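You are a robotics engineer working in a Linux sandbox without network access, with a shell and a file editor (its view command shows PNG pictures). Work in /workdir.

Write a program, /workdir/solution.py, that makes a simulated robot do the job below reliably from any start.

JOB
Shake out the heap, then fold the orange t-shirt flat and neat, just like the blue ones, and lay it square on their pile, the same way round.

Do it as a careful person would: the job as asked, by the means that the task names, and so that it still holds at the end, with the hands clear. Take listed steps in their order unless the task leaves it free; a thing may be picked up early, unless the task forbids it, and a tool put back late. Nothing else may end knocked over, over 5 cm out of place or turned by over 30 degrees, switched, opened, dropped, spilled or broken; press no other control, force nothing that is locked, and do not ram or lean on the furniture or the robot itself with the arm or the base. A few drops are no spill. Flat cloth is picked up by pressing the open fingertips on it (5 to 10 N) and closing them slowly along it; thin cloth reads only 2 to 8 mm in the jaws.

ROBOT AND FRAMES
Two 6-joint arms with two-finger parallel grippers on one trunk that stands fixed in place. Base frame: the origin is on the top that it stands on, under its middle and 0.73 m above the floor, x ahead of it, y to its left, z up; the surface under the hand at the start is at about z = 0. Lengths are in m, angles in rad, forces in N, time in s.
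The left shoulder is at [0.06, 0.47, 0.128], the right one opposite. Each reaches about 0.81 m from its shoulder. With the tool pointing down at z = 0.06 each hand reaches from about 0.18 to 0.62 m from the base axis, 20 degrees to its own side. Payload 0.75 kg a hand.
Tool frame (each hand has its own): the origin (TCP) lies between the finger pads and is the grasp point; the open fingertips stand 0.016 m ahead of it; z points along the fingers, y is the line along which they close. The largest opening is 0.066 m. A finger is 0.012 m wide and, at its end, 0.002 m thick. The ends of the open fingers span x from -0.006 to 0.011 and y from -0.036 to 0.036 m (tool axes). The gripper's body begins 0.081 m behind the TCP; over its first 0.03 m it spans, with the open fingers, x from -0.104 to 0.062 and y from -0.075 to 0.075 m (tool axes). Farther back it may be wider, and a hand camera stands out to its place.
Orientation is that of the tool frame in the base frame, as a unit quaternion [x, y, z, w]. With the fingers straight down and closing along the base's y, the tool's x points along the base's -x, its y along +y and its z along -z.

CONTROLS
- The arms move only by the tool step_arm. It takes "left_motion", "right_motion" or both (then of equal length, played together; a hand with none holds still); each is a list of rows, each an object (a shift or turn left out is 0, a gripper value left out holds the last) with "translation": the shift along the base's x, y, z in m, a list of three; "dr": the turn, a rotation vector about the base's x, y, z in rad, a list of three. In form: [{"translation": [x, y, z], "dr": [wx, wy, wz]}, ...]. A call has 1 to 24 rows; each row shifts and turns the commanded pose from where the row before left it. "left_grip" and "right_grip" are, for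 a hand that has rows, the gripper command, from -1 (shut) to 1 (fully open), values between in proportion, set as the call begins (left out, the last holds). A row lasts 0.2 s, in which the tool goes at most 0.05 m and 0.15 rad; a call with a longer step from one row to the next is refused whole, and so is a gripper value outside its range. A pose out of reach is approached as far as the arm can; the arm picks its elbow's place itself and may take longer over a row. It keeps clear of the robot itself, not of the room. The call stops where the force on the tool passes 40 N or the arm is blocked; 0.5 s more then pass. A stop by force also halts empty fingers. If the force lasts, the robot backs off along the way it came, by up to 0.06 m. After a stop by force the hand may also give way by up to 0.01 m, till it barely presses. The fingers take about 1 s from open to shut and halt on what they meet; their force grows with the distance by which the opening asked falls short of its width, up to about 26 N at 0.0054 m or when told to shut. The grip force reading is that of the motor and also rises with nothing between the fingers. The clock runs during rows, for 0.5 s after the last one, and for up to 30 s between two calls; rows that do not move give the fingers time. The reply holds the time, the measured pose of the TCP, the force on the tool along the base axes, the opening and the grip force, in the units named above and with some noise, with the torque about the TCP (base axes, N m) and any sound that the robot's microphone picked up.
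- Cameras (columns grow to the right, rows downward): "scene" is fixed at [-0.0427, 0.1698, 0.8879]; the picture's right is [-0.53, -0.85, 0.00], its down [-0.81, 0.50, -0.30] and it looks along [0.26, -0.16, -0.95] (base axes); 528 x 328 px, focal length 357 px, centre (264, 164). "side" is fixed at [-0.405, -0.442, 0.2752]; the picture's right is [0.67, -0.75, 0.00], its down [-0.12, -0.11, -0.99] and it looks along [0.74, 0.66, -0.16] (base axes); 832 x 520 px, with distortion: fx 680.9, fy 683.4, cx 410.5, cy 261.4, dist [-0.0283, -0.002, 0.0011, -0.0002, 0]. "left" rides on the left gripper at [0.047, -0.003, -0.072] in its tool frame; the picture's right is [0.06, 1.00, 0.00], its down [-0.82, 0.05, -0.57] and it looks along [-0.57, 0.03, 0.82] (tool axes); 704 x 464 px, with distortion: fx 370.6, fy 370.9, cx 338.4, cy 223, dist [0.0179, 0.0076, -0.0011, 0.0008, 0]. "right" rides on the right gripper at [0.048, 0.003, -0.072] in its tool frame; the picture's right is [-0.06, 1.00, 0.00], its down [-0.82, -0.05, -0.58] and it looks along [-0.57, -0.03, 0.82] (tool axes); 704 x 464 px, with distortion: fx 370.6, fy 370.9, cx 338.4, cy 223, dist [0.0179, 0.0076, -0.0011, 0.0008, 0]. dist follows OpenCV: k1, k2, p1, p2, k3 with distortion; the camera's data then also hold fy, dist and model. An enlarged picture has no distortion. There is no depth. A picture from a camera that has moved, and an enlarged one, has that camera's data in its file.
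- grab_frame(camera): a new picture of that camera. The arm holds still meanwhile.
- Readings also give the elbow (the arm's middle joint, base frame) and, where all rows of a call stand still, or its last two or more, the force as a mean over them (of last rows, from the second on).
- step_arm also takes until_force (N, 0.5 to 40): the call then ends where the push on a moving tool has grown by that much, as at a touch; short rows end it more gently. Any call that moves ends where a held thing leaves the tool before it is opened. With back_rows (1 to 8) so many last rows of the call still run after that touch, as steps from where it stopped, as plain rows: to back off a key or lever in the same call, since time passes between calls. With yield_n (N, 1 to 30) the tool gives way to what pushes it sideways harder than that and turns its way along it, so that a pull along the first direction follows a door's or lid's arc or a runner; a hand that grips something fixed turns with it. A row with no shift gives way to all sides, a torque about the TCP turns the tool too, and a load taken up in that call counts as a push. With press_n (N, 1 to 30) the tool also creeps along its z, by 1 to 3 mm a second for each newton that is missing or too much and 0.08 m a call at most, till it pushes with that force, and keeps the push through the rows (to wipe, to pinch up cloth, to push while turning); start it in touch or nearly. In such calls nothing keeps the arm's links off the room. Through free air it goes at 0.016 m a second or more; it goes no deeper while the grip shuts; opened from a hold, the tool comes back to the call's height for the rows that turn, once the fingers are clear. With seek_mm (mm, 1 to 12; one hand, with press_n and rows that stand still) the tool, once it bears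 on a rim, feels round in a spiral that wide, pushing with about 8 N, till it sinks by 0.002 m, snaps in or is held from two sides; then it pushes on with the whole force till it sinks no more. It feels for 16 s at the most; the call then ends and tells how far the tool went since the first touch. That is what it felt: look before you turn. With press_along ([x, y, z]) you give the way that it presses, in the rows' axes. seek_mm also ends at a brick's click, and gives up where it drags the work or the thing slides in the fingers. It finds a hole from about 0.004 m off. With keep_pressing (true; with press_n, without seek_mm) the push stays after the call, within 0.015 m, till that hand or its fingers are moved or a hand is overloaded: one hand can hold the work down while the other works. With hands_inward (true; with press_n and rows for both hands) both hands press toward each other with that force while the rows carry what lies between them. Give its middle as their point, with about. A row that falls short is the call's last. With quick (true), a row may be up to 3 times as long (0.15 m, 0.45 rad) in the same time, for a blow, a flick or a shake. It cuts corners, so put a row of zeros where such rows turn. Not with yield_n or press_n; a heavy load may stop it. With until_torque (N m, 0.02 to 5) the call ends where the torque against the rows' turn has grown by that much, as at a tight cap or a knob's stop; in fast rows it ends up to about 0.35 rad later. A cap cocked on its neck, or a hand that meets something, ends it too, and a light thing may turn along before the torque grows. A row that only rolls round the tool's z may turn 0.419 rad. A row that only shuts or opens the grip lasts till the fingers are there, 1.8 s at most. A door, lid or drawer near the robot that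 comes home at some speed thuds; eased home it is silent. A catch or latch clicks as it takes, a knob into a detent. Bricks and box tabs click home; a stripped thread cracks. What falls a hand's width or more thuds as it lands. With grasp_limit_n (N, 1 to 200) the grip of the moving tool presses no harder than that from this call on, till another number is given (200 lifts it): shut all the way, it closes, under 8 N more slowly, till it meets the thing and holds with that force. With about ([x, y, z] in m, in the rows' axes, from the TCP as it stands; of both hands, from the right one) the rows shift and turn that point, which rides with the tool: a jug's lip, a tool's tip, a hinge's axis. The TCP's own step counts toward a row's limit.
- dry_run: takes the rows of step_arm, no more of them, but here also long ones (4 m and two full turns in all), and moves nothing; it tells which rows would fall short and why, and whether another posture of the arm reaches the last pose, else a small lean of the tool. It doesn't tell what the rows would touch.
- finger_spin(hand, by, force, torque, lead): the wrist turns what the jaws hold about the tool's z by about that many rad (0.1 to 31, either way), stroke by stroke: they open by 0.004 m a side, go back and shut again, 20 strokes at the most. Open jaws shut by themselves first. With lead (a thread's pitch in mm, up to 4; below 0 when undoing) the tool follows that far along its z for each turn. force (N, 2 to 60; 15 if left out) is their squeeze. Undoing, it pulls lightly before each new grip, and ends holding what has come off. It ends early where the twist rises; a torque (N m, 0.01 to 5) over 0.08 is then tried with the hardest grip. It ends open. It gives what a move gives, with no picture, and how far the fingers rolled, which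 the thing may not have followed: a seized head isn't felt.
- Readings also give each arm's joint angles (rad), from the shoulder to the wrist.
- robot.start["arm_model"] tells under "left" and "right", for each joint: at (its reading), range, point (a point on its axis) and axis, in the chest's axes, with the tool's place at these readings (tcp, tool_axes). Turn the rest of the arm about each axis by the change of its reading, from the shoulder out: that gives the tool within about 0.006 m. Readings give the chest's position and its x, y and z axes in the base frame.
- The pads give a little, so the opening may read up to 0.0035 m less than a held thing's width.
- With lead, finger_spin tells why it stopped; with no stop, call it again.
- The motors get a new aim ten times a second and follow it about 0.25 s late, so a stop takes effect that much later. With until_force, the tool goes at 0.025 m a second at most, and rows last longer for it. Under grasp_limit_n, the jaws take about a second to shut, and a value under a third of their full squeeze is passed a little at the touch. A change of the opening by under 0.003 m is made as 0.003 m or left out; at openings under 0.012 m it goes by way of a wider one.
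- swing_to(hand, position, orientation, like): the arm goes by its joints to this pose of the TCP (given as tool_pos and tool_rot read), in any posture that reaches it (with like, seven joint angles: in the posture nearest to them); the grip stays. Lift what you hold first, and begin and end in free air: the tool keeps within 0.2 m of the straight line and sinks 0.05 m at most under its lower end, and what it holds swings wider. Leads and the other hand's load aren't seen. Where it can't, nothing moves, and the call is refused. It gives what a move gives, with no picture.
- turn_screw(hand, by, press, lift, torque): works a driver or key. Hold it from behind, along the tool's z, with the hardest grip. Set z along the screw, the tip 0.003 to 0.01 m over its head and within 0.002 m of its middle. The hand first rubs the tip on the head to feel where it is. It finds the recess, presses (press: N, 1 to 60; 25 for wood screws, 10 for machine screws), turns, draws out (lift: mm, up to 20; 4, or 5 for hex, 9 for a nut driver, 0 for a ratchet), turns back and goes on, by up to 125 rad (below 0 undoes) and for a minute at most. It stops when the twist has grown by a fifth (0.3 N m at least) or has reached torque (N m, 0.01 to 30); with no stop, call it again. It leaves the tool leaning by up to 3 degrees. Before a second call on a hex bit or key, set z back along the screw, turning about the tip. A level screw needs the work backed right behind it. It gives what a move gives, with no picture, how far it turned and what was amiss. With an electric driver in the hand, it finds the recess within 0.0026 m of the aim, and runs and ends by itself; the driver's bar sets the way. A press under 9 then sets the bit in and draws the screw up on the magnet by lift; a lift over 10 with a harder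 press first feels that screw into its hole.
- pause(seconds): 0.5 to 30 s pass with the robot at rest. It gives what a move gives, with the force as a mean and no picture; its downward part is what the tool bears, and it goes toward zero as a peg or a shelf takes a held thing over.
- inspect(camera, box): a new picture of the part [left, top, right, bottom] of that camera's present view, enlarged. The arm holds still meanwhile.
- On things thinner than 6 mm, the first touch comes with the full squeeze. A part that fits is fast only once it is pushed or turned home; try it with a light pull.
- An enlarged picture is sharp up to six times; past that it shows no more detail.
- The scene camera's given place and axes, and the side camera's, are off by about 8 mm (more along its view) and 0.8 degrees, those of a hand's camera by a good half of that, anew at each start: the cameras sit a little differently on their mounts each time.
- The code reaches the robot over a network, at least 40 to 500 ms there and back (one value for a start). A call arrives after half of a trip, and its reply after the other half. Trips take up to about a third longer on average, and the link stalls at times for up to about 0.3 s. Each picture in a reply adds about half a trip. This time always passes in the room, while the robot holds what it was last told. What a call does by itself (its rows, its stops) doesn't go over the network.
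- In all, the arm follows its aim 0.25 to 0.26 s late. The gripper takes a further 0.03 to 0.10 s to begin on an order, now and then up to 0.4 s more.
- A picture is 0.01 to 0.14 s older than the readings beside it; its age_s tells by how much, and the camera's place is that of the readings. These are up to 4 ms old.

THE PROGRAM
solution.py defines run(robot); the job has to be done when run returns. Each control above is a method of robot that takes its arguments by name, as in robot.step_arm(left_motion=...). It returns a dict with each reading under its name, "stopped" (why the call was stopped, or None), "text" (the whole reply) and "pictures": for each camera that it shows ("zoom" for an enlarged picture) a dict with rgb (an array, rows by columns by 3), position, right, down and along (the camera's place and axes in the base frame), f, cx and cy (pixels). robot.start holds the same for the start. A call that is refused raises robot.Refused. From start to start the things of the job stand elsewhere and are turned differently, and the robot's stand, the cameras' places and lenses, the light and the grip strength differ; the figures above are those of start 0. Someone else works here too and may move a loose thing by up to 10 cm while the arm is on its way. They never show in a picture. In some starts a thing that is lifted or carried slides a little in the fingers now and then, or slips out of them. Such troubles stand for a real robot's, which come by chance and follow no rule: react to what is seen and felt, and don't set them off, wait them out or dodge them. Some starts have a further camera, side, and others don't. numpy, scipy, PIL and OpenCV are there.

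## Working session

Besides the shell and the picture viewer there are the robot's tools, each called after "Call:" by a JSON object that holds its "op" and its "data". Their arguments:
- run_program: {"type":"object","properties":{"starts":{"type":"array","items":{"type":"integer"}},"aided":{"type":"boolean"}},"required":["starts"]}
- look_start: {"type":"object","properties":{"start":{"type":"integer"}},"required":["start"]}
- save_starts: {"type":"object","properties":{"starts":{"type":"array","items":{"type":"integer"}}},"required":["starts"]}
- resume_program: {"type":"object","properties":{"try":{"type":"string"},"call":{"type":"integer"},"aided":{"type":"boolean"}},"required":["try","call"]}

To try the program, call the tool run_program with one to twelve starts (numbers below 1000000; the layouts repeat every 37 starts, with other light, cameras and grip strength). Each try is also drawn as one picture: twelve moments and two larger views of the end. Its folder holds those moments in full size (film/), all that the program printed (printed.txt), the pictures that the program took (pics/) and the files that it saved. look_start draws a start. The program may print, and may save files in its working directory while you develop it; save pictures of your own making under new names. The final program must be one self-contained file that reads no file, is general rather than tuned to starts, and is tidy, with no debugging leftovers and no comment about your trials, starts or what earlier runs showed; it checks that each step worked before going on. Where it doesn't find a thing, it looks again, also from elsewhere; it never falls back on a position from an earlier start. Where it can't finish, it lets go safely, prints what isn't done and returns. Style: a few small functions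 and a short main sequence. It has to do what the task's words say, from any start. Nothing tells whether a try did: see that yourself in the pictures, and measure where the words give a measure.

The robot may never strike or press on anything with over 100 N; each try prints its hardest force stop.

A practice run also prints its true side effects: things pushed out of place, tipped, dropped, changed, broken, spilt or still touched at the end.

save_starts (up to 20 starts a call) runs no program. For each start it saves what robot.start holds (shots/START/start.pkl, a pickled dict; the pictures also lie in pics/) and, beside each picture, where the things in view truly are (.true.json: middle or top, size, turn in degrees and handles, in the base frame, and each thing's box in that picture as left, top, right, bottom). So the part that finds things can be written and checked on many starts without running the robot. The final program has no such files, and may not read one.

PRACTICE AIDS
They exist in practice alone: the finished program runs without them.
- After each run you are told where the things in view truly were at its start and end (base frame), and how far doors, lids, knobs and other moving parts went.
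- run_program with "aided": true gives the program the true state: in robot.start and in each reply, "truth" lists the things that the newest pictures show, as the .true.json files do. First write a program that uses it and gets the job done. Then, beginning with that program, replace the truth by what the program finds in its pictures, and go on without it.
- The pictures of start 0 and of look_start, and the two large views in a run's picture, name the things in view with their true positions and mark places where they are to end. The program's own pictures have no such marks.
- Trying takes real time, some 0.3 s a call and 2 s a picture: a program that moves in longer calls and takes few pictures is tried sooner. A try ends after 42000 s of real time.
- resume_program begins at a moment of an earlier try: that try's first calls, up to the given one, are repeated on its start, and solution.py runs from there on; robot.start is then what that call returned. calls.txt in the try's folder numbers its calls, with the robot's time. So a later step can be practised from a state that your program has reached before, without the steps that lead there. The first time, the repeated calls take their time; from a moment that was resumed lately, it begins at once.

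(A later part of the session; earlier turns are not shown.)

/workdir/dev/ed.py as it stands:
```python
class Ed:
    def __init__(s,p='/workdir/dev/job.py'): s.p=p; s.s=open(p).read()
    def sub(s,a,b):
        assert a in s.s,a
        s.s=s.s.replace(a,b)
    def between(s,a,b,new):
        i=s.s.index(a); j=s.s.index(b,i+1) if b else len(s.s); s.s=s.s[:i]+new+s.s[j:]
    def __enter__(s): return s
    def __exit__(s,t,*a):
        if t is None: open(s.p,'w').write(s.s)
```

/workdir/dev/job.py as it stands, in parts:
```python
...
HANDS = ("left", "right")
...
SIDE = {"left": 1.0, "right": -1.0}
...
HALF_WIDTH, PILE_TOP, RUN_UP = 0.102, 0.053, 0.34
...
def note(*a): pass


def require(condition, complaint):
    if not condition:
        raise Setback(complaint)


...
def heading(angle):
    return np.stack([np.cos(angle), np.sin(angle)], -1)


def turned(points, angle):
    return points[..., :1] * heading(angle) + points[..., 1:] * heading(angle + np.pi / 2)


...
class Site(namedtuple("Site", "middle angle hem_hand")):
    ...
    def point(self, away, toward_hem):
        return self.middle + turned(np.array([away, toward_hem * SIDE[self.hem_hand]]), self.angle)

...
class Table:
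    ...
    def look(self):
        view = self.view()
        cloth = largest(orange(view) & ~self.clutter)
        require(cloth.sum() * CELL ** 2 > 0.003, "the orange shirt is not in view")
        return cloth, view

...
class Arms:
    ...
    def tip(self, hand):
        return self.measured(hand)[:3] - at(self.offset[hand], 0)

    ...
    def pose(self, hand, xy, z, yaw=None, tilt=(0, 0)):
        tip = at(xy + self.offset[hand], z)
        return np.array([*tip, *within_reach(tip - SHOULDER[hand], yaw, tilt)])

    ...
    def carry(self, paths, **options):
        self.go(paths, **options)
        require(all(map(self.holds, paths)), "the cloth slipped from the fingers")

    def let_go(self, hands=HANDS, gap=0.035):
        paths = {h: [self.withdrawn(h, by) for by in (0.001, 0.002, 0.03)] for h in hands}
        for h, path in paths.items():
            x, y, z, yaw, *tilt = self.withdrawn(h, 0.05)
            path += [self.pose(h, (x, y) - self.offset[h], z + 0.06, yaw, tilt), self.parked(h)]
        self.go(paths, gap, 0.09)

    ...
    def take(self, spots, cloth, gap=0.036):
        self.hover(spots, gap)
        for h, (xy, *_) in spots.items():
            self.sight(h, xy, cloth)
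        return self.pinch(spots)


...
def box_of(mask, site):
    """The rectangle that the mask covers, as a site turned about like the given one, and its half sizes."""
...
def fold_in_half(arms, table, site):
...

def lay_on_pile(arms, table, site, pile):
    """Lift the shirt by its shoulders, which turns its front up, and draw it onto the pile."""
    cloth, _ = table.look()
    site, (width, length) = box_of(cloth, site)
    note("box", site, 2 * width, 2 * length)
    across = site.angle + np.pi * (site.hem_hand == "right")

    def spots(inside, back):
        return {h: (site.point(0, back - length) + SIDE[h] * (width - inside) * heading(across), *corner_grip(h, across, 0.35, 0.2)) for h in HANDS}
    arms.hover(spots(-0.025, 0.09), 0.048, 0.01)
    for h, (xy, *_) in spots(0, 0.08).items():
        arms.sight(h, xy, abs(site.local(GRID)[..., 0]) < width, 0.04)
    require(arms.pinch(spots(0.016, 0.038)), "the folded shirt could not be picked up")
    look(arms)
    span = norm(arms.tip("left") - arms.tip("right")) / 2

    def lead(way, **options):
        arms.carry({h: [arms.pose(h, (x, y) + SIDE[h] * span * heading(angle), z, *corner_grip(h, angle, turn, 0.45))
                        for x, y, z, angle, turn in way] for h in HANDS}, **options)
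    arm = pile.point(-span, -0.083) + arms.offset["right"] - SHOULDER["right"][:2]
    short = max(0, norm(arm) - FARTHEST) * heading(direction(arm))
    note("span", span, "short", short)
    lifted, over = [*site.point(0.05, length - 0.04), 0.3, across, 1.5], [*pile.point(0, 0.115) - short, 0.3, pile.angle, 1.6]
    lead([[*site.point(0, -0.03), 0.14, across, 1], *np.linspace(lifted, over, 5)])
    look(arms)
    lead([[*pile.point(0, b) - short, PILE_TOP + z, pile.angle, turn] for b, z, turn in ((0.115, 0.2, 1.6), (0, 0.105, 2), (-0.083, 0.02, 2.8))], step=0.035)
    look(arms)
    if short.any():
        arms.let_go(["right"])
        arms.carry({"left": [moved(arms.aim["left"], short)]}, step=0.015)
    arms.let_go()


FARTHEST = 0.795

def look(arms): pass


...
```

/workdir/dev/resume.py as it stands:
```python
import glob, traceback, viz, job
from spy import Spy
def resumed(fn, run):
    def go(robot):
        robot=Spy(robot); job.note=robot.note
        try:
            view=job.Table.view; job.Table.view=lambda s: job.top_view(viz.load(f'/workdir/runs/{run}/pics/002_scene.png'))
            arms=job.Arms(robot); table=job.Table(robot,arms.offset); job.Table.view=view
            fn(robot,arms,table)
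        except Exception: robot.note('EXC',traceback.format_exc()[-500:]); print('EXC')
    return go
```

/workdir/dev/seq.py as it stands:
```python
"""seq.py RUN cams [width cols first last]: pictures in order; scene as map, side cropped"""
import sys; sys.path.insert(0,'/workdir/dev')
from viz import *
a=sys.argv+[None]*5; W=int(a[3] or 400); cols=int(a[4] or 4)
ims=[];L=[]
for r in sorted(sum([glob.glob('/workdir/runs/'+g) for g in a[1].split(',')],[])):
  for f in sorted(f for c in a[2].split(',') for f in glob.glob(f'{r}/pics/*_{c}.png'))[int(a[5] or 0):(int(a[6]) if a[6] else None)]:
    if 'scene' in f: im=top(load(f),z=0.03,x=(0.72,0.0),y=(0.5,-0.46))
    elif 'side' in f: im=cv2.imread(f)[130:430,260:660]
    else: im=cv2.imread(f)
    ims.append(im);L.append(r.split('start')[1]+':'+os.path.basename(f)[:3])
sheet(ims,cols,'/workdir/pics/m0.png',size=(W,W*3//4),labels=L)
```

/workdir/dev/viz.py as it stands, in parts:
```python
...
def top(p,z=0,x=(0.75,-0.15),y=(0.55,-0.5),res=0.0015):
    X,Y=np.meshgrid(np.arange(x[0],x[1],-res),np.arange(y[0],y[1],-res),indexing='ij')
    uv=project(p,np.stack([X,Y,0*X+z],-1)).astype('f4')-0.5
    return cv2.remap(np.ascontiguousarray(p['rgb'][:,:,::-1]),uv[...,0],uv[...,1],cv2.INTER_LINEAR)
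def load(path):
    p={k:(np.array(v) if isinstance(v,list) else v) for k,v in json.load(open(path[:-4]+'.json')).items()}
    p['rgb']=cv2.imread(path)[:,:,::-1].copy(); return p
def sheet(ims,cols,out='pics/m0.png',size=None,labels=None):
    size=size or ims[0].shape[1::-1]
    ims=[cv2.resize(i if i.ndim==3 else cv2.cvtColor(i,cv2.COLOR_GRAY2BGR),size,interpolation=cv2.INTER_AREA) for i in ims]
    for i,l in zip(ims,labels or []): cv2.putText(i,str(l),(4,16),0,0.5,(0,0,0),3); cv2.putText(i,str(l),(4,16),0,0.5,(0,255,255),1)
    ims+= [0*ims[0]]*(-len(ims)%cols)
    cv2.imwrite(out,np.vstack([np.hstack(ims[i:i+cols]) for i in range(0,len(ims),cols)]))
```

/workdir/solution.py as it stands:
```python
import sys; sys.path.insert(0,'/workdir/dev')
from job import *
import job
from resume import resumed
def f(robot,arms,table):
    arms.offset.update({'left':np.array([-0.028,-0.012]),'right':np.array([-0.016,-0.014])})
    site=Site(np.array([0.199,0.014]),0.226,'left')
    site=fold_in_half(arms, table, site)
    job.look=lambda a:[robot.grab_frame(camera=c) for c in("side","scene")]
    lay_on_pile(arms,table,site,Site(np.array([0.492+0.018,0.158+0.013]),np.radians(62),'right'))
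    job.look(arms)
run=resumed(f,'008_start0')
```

```bash
cd /workdir && dev/lg 017_start0; rm -f pics/m0.png; python3 dev/seq.py '017*' scene,side 400 4 -9
```

```text
box Site(middle=array([0.1983,0.0218]),angle=(0.266),hem_hand='left') 0.195 0.472
2   t=147.9 L[0.0265,0.2081,0.0941] F[0.9,-0.4,5.0] q=2.8 n=0 g=0.0406 R[0.207,0.1809,0.0672] F[-3.9,-15.3,2.0] q=-0.1 n=0 g=0.0397
sight left [0.064 0.224] [-0.028 -0.004] 0.016
sight right [0.22  0.246] [-0.024 -0.016] 0.143
5  press_n=5 t=151.4 L[0.0348,0.2184,0.0201] F[-1.9,-1.6,5.2] q=2.8 n=0 g=0.0406 R[0.1994,0.2178,0.0308] F[-1.8,-7.7,8.3] q=-0.1 n=0 g=0.0394
6  press_n=5 t=155.1 L[0.035,0.2179,0.0154] F[-0.2,0.4,7.4] q=2.8 n=26 g=0.0019 R[0.2002,0.2188,0.0258] F[2.4,4.9,8.2] q=-0.1 n=26 g=0.0019
held {'left': array([-0.0748, 0.2286]),'right': array([0.0836,0.2097])} pull 0.010
7  t=160.9 L[0.1492,-0.1907,0.0333] F[-2.5,15.6,1.6] q=1.3 n=26 g=0.0012 R[0.317,-0.1699,0.0424] F[3.3,3.9,2.4] q=-2.8 n=26 g=0.0019
8   t=166.5 L[0.2662,0.4108,0.1963] F[6.5,-2.2,-0.7] q=0.0 n=0 g=0.0353 R[0.2698,-0.433,0.1942] F[7.9,2.5,5.0] q=0.0 n=0 g=0.035
box Site(middle=array([ 0.2349,-0.0856]),angle=(0.146),hem_hand='left') 0.223 0.233
10   t=169.8 L[0.3477,-0.066,0.0906] F[-7.9,12.2,-0.1] q=-0.0 n=0 g=0.048 R[0.071,-0.1512,0.1031] F[0.2,1.6,4.5] q=2.8 n=0 g=0.048
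sight left [ 0.351 -0.106] [-0.018  0.   ] 0.052
sight right [ 0.13  -0.138] [-0.03  -0.014] 0.003
13  press_n=5 t=173.5 L[0.3268,-0.1402,0.029] F[-2.2,2.8,11.3] q=-0.0 n=0 g=0.048 R[0.1218,-0.1924,0.0211] F[-3.3,-0.4,12.5] q=2.8 n=1 g=0.048
14  press_n=5 t=176.8 L[0.3224,-0.1424,0.0246] F[3.8,-9.7,10.0] q=-0.0 n=26 g=0.004 R[0.1229,-0.1917,0.0202] F[0.8,-2.2,8.5] q=2.8 n=26 g=0.0047
span 0.093 short [0. 0.]
17  t=183.6 L[0.6044,0.186,0.3059] F[-10.9,0.7,-2.0] q=-1.9 n=26 g=0.0031 R[0.4971,0.0046,0.3036] F[-5.6,-4.9,-3.2] q=-0.2 n=26 g=0.0043
18  t=184.9 L[0.6266,0.2006,0.3056] F[-8.3,0.4,-0.7] q=-1.9 n=26 g=0.0031 R[0.5313,0.0105,0.2981] F[-13.6,-11.2,-5.8] q=-0.4 n=26 g=0.0043
21  t=189.8 L[0.4643,0.2877,0.0826] F[12.2,-8.8,4.9] q=-2.8 n=26 g=0.0025 R[0.3654,0.1034,0.0861] F[-4.6,-11.2,-0.8] q=-1.2 n=26 g=0.0047
24   t=194.8 L[0.2767,0.4201,0.1927] F[9.4,-1.5,1.6] q=-0.0 n=0 g=0.0344 R[0.2667,-0.4315,0.1956] F[8.7,2.5,2.7] q=0.0 n=0 g=0.0347
```

View /workdir/pics/m0.png

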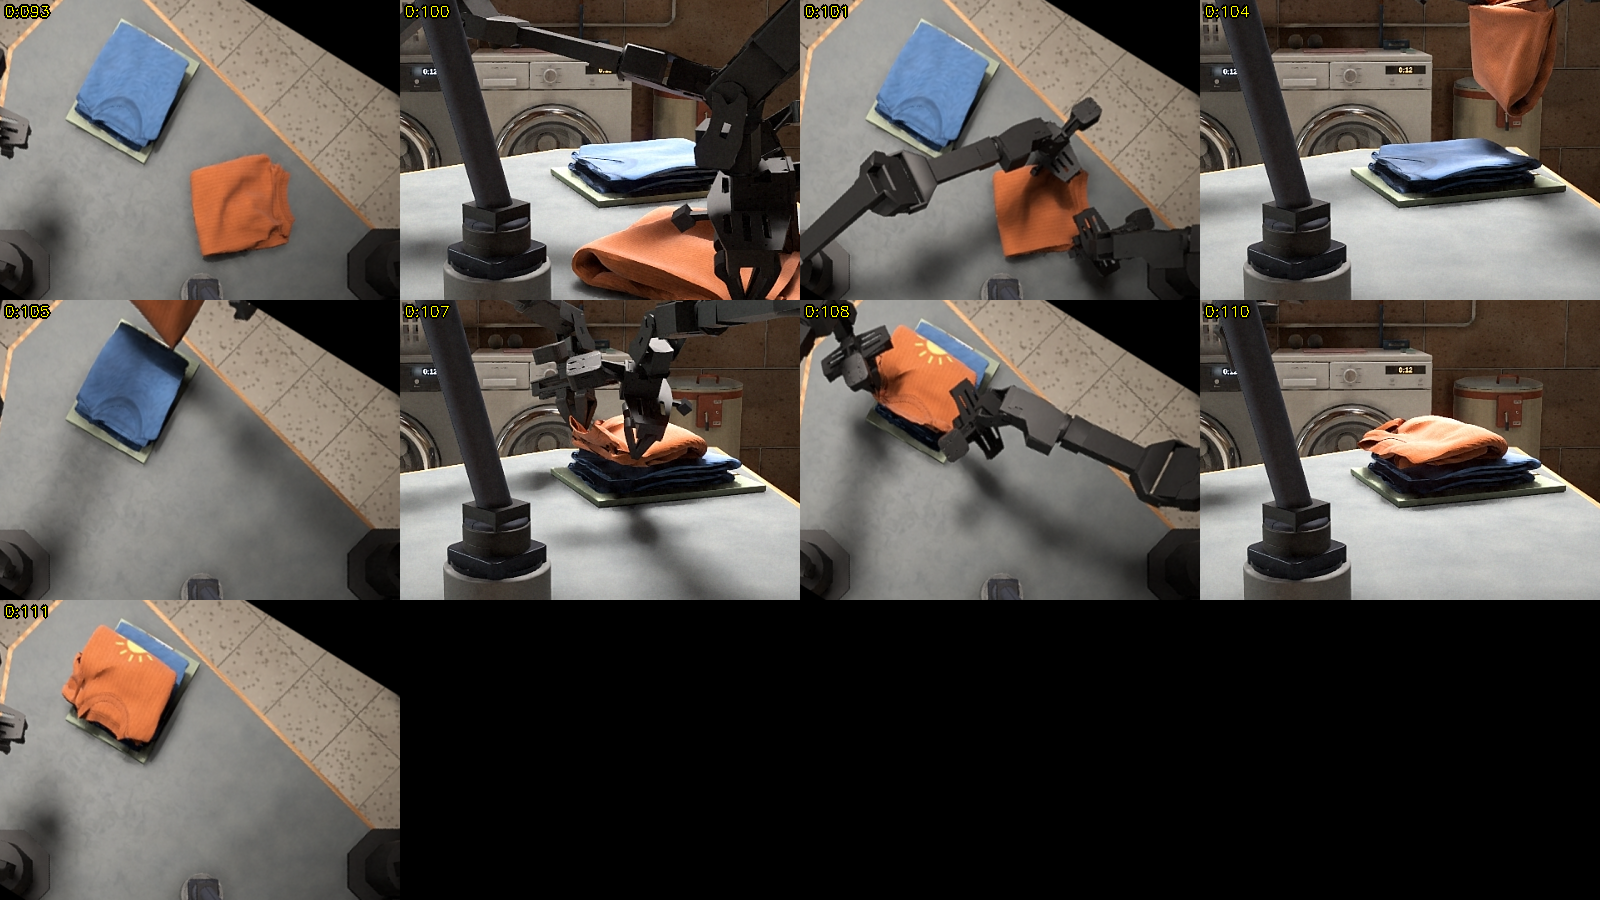

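```bash
cd /workdir && rm -f pics/m0.png; grep TRUTH runs/012_start0/log.txt | tail -1; grep TRUTH runs/017_start0/log.txt | tail -1; python3 - <<'E'
import sys; sys.path.insert(0,'dev')
from viz import *
ims=[]
for r,a,b in(('012','076','084'),('012','094','093'),('017','111','110')):
    ims.append(top(load(f'runs/{r}_start0/pics/{a}_scene.png'),z=0.06,x=(0.70,0.32),y=(0.42,-0.08),res=0.001))
for r,a,b in(('012','076','084'),('012','094','093'),('017','111','110')):
    ims.append(cv2.resize(cv2.imread(f'runs/{r}_start0/pics/{b}_side.png')[190:380,395:645],(500,380),interpolation=cv2.INTER_CUBIC))
sheet(ims,3,size=(450,342))
E
```

```text
   TRUTH {"centre": [0.493, 0.143, 0.059], "corners": [[0.341, 0.116, 0.054], [0.547, 0.002, 0.07], [0.628, 0.211, 0.065], [0.456, 0.314, 0.024]], "top_z": 0.089, "own_corners": [[0.353, 0.103, 0.002], [0.458, 0.305, 0.02], [0.435, 0.233, 0.061], [0.479, 0.159, 0.06]], "lies_open": 0.34, "neck": [0.37, 0.168, 0.056]}
   TRUTH {"centre": [0.483, 0.184, 0.072], "corners": [[0.349, 0.128, 0.061], [0.497, 0.064, 0.067], [0.598, 0.24, 0.058], [0.468, 0.326, 0.054]], "top_z": 0.1, "own_corners": [[0.381, 0.179, 0.07], [0.483, 0.27, 0.086], [0.462, 0.179, 0.063], [0.476, 0.214, 0.072]], "lies_open": 0.24, "neck": [0.395, 0.232, 0.054]}
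```

View /workdir/pics/m0.png

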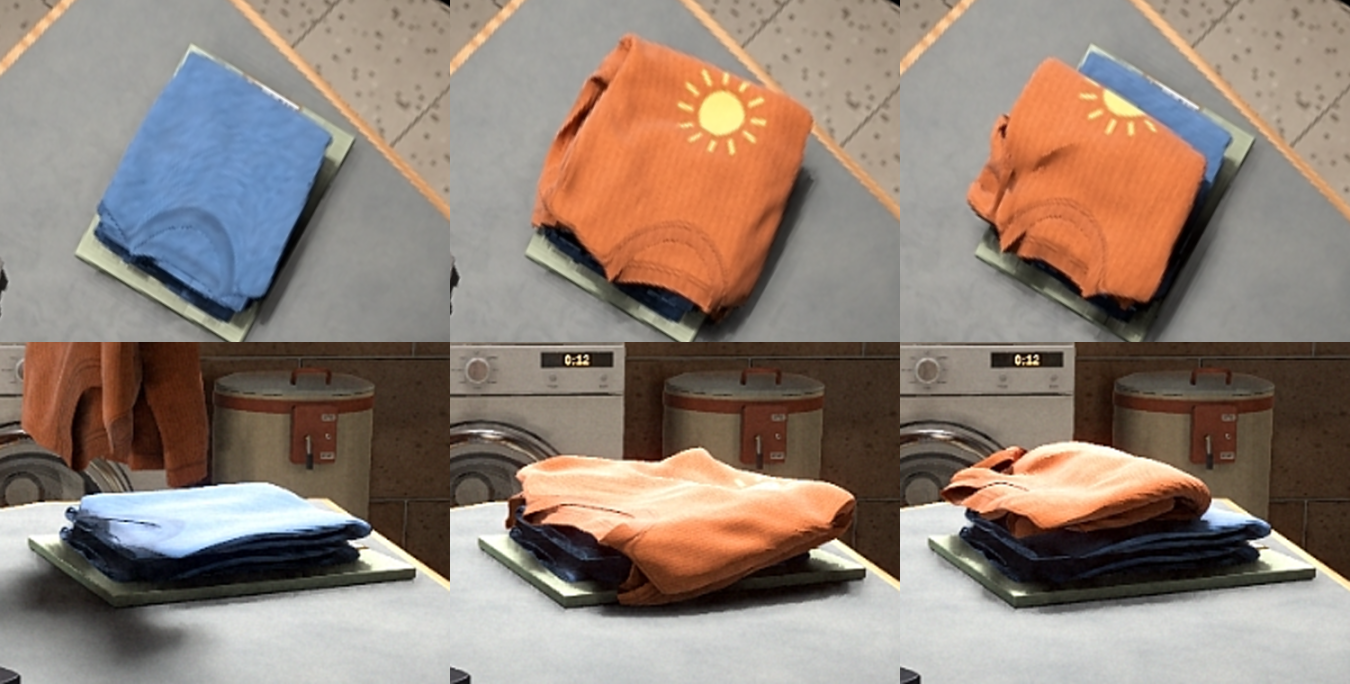

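```bash
cd /workdir && cp dev/job.py dev/job_v2_openhang.py && PYTHONPATH=dev python3 - <<'E'
from ed import Ed
with Ed() as e:
    e.between("def lay_on_pile","FARTHEST =",'''def lay_on_pile(arms, table, site, pile):
    """Lift the shirt by its folded end, which turns its front up, and draw it onto the pile."""
    cloth, _ = table.look()
    site, (width, length) = box_of(cloth, site)
    note("box", site, 2 * width, 2 * length)
    across = site.angle + np.pi * (site.hem_hand == "right")

    def grip(hand, angle, inward, forward):
        return angle, turned(np.array([-SIDE[hand] * inward[hand], -forward]), angle)
    spots = {h: (site.point(0, length - 0.012) + SIDE[h] * (width - 0.038) * heading(across), *grip(h, across, dict(left=0.55, right=0.1), 0.2)) for h in HANDS}
    require(arms.take(spots, cloth, 0.046), "the folded shirt could not be picked up")
    look(arms)
    middle, span = (arms.tip("left") + arms.tip("right"))[:2] / 2, norm(arms.tip("left") - arms.tip("right")) / 2

    def lead(way, **options):
        arms.carry({h: [arms.pose(h, (x, y) + SIDE[h] * span * heading(angle), z, *grip(h, angle, dict(left=0.4, right=tilt), 0))
                        for x, y, z, angle, tilt in way] for h in HANDS}, **options)
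    note("span", span)
    lifted, over = [*site.point(0.05, -0.03), 0.32, across, 0.4], [*pile.point(0, -0.125), 0.34, pile.angle, 1.2]
    lead([[*middle, 0.05, across, 0.1], *np.linspace(lifted, over, 5)])
    look(arms)
    lead([[*pile.point(0, b), PILE_TOP + z, pile.angle, 1.2] for b, z in ((-0.125, 0.23), (0, 0.115), (0.105, 0.025))], step=0.035)
    look(arms)
    arms.let_go()


''')
with Ed('solution.py') as e:
    e.sub("    site=fold_in_half(arms, table, site)\n","")
E
sed -n 65,67p runs/017_start0/calls.txt
```

```text
65 160.9 s step_arm
66 166.5 s step_arm
67 166.9 s grab_frame
```

Call:
{"op": "resume_program", "data": {"try": "017_start0", "call": 66, "aided": true}}

```text
start 0: the program ran to its end; ended at 193 s after 17 calls; force stops 0; side effects: none; picture: runs/018_start0/film.png
truly, at the start (base frame, m): orange t-shirt middle [0.138, -0.108, 0.036], its own corners (two of the hem, then the upper outer ends) [[0.186, -0.167, 0.002], [0.117, -0.121, 0.002], [0.201, -0.022, 0.001], [0.121, -0.205, 0.001]], the middle of its top edge [0.114, -0.001, 0.001], 17% lying open; folded blue t-shirt middle [0.492, 0.158, 0.043], turned 62.0 degrees; folded blue t-shirt middle [0.481, 0.166, 0.022], turned 59.0 degrees; guest laundry board middle [0.498, 0.161, 0.007], turned 60.0 degrees
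truly, at the end (base frame, m): orange t-shirt middle [0.505, 0.147, 0.071], its own corners (two of the hem, then the upper outer ends) [[0.416, 0.141, 0.055], [0.495, 0.278, 0.061], [0.436, 0.216, 0.065], [0.498, 0.194, 0.08]], the middle of its top edge [0.385, 0.208, 0.057], 28% lying open; folded blue t-shirt middle [0.493, 0.158, 0.043], turned 62.0 degrees; folded blue t-shirt middle [0.482, 0.166, 0.022], turned 59.0 degrees; guest laundry board middle [0.498, 0.161, 0.007], turned 60.0 degrees
truly, parts that move: airer winch crank turns from 0 (shut) to 1440 (open) degrees: 0 at the start, 0 to 0 on the way, 0 at the end
```

```bash
cd /workdir && dev/lg 018_start0; grep TRUTH runs/018_start0/log.txt | tail -1; rm -f pics/m0.png; python3 dev/seq.py '018*' scene,side 400 4 -8
```

```text
box Site(middle=array([ 0.2349,-0.0856]),angle=(0.146),hem_hand='left') 0.223 0.233
2   t=169.9 L[0.2971,0.0411,0.0831] F[1.9,-0.9,3.8] q=0.9 n=0 g=0.0462 R[0.1233,0.0015,0.0917] F[0.8,1.6,4.2] q=1.4 n=0 g=0.0459
sight left [0.292 0.029] [-0.016 -0.022] 0.013
sight right [0.147 0.008] [-0.018 -0.02 ] 0.063
5  press_n=5 t=173.4 L[0.2854,0.0142,0.0282] F[-0.8,2.0,11.7] q=0.8 n=0 g=0.0459 R[0.1248,-0.0128,0.0211] F[-1.3,0.4,15.3] q=1.4 n=0 g=0.0443
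6  press_n=5 t=175.9 L[0.2827,0.0135,0.0323] F[-1.0,0.1,7.9] q=0.8 n=26 g=0.0077 R[0.128,-0.0147,0.0226] F[0.6,-4.7,6.5] q=1.4 n=26 g=0.0065
span 0.073
9  t=182.2 L[0.4234,0.275,0.3432] F[1.0,-3.2,-2.7] q=1.6 n=26 g=0.0056 R[0.3395,0.1283,0.3385] F[-4.9,-12.7,-7.7] q=0.2 n=26 g=0.0062
12  t=186.9 L[0.6115,0.1776,0.0929] F[-16.5,5.3,2.9] q=1.3 n=26 g=0.0053 R[0.5382,0.0248,0.0883] F[-11.2,-5.5,7.4] q=-2.1 n=26 g=0.0065
15   t=191.5 L[0.2743,0.4,0.1945] F[8.4,-3.0,2.2] q=0.0 n=0 g=0.0353 R[0.2744,-0.4417,0.2035] F[8.8,2.8,2.7] q=-0.0 n=0 g=0.0353
   TRUTH {"centre": [0.505, 0.147, 0.071], "corners": [[0.361, 0.124, 0.06], [0.535, 0.007, 0.075], [0.634, 0.176, 0.068], [0.43, 0.287, 0.065]], "top_z": 0.1, "own_corners": [[0.416, 0.141, 0.055], [0.495, 0.278, 0.061], [0.436, 0.216, 0.065], [0.498, 0.194, 0.08]], "lies_open": 0.28, "neck": [0.385, 0.208, 0.057]}
```

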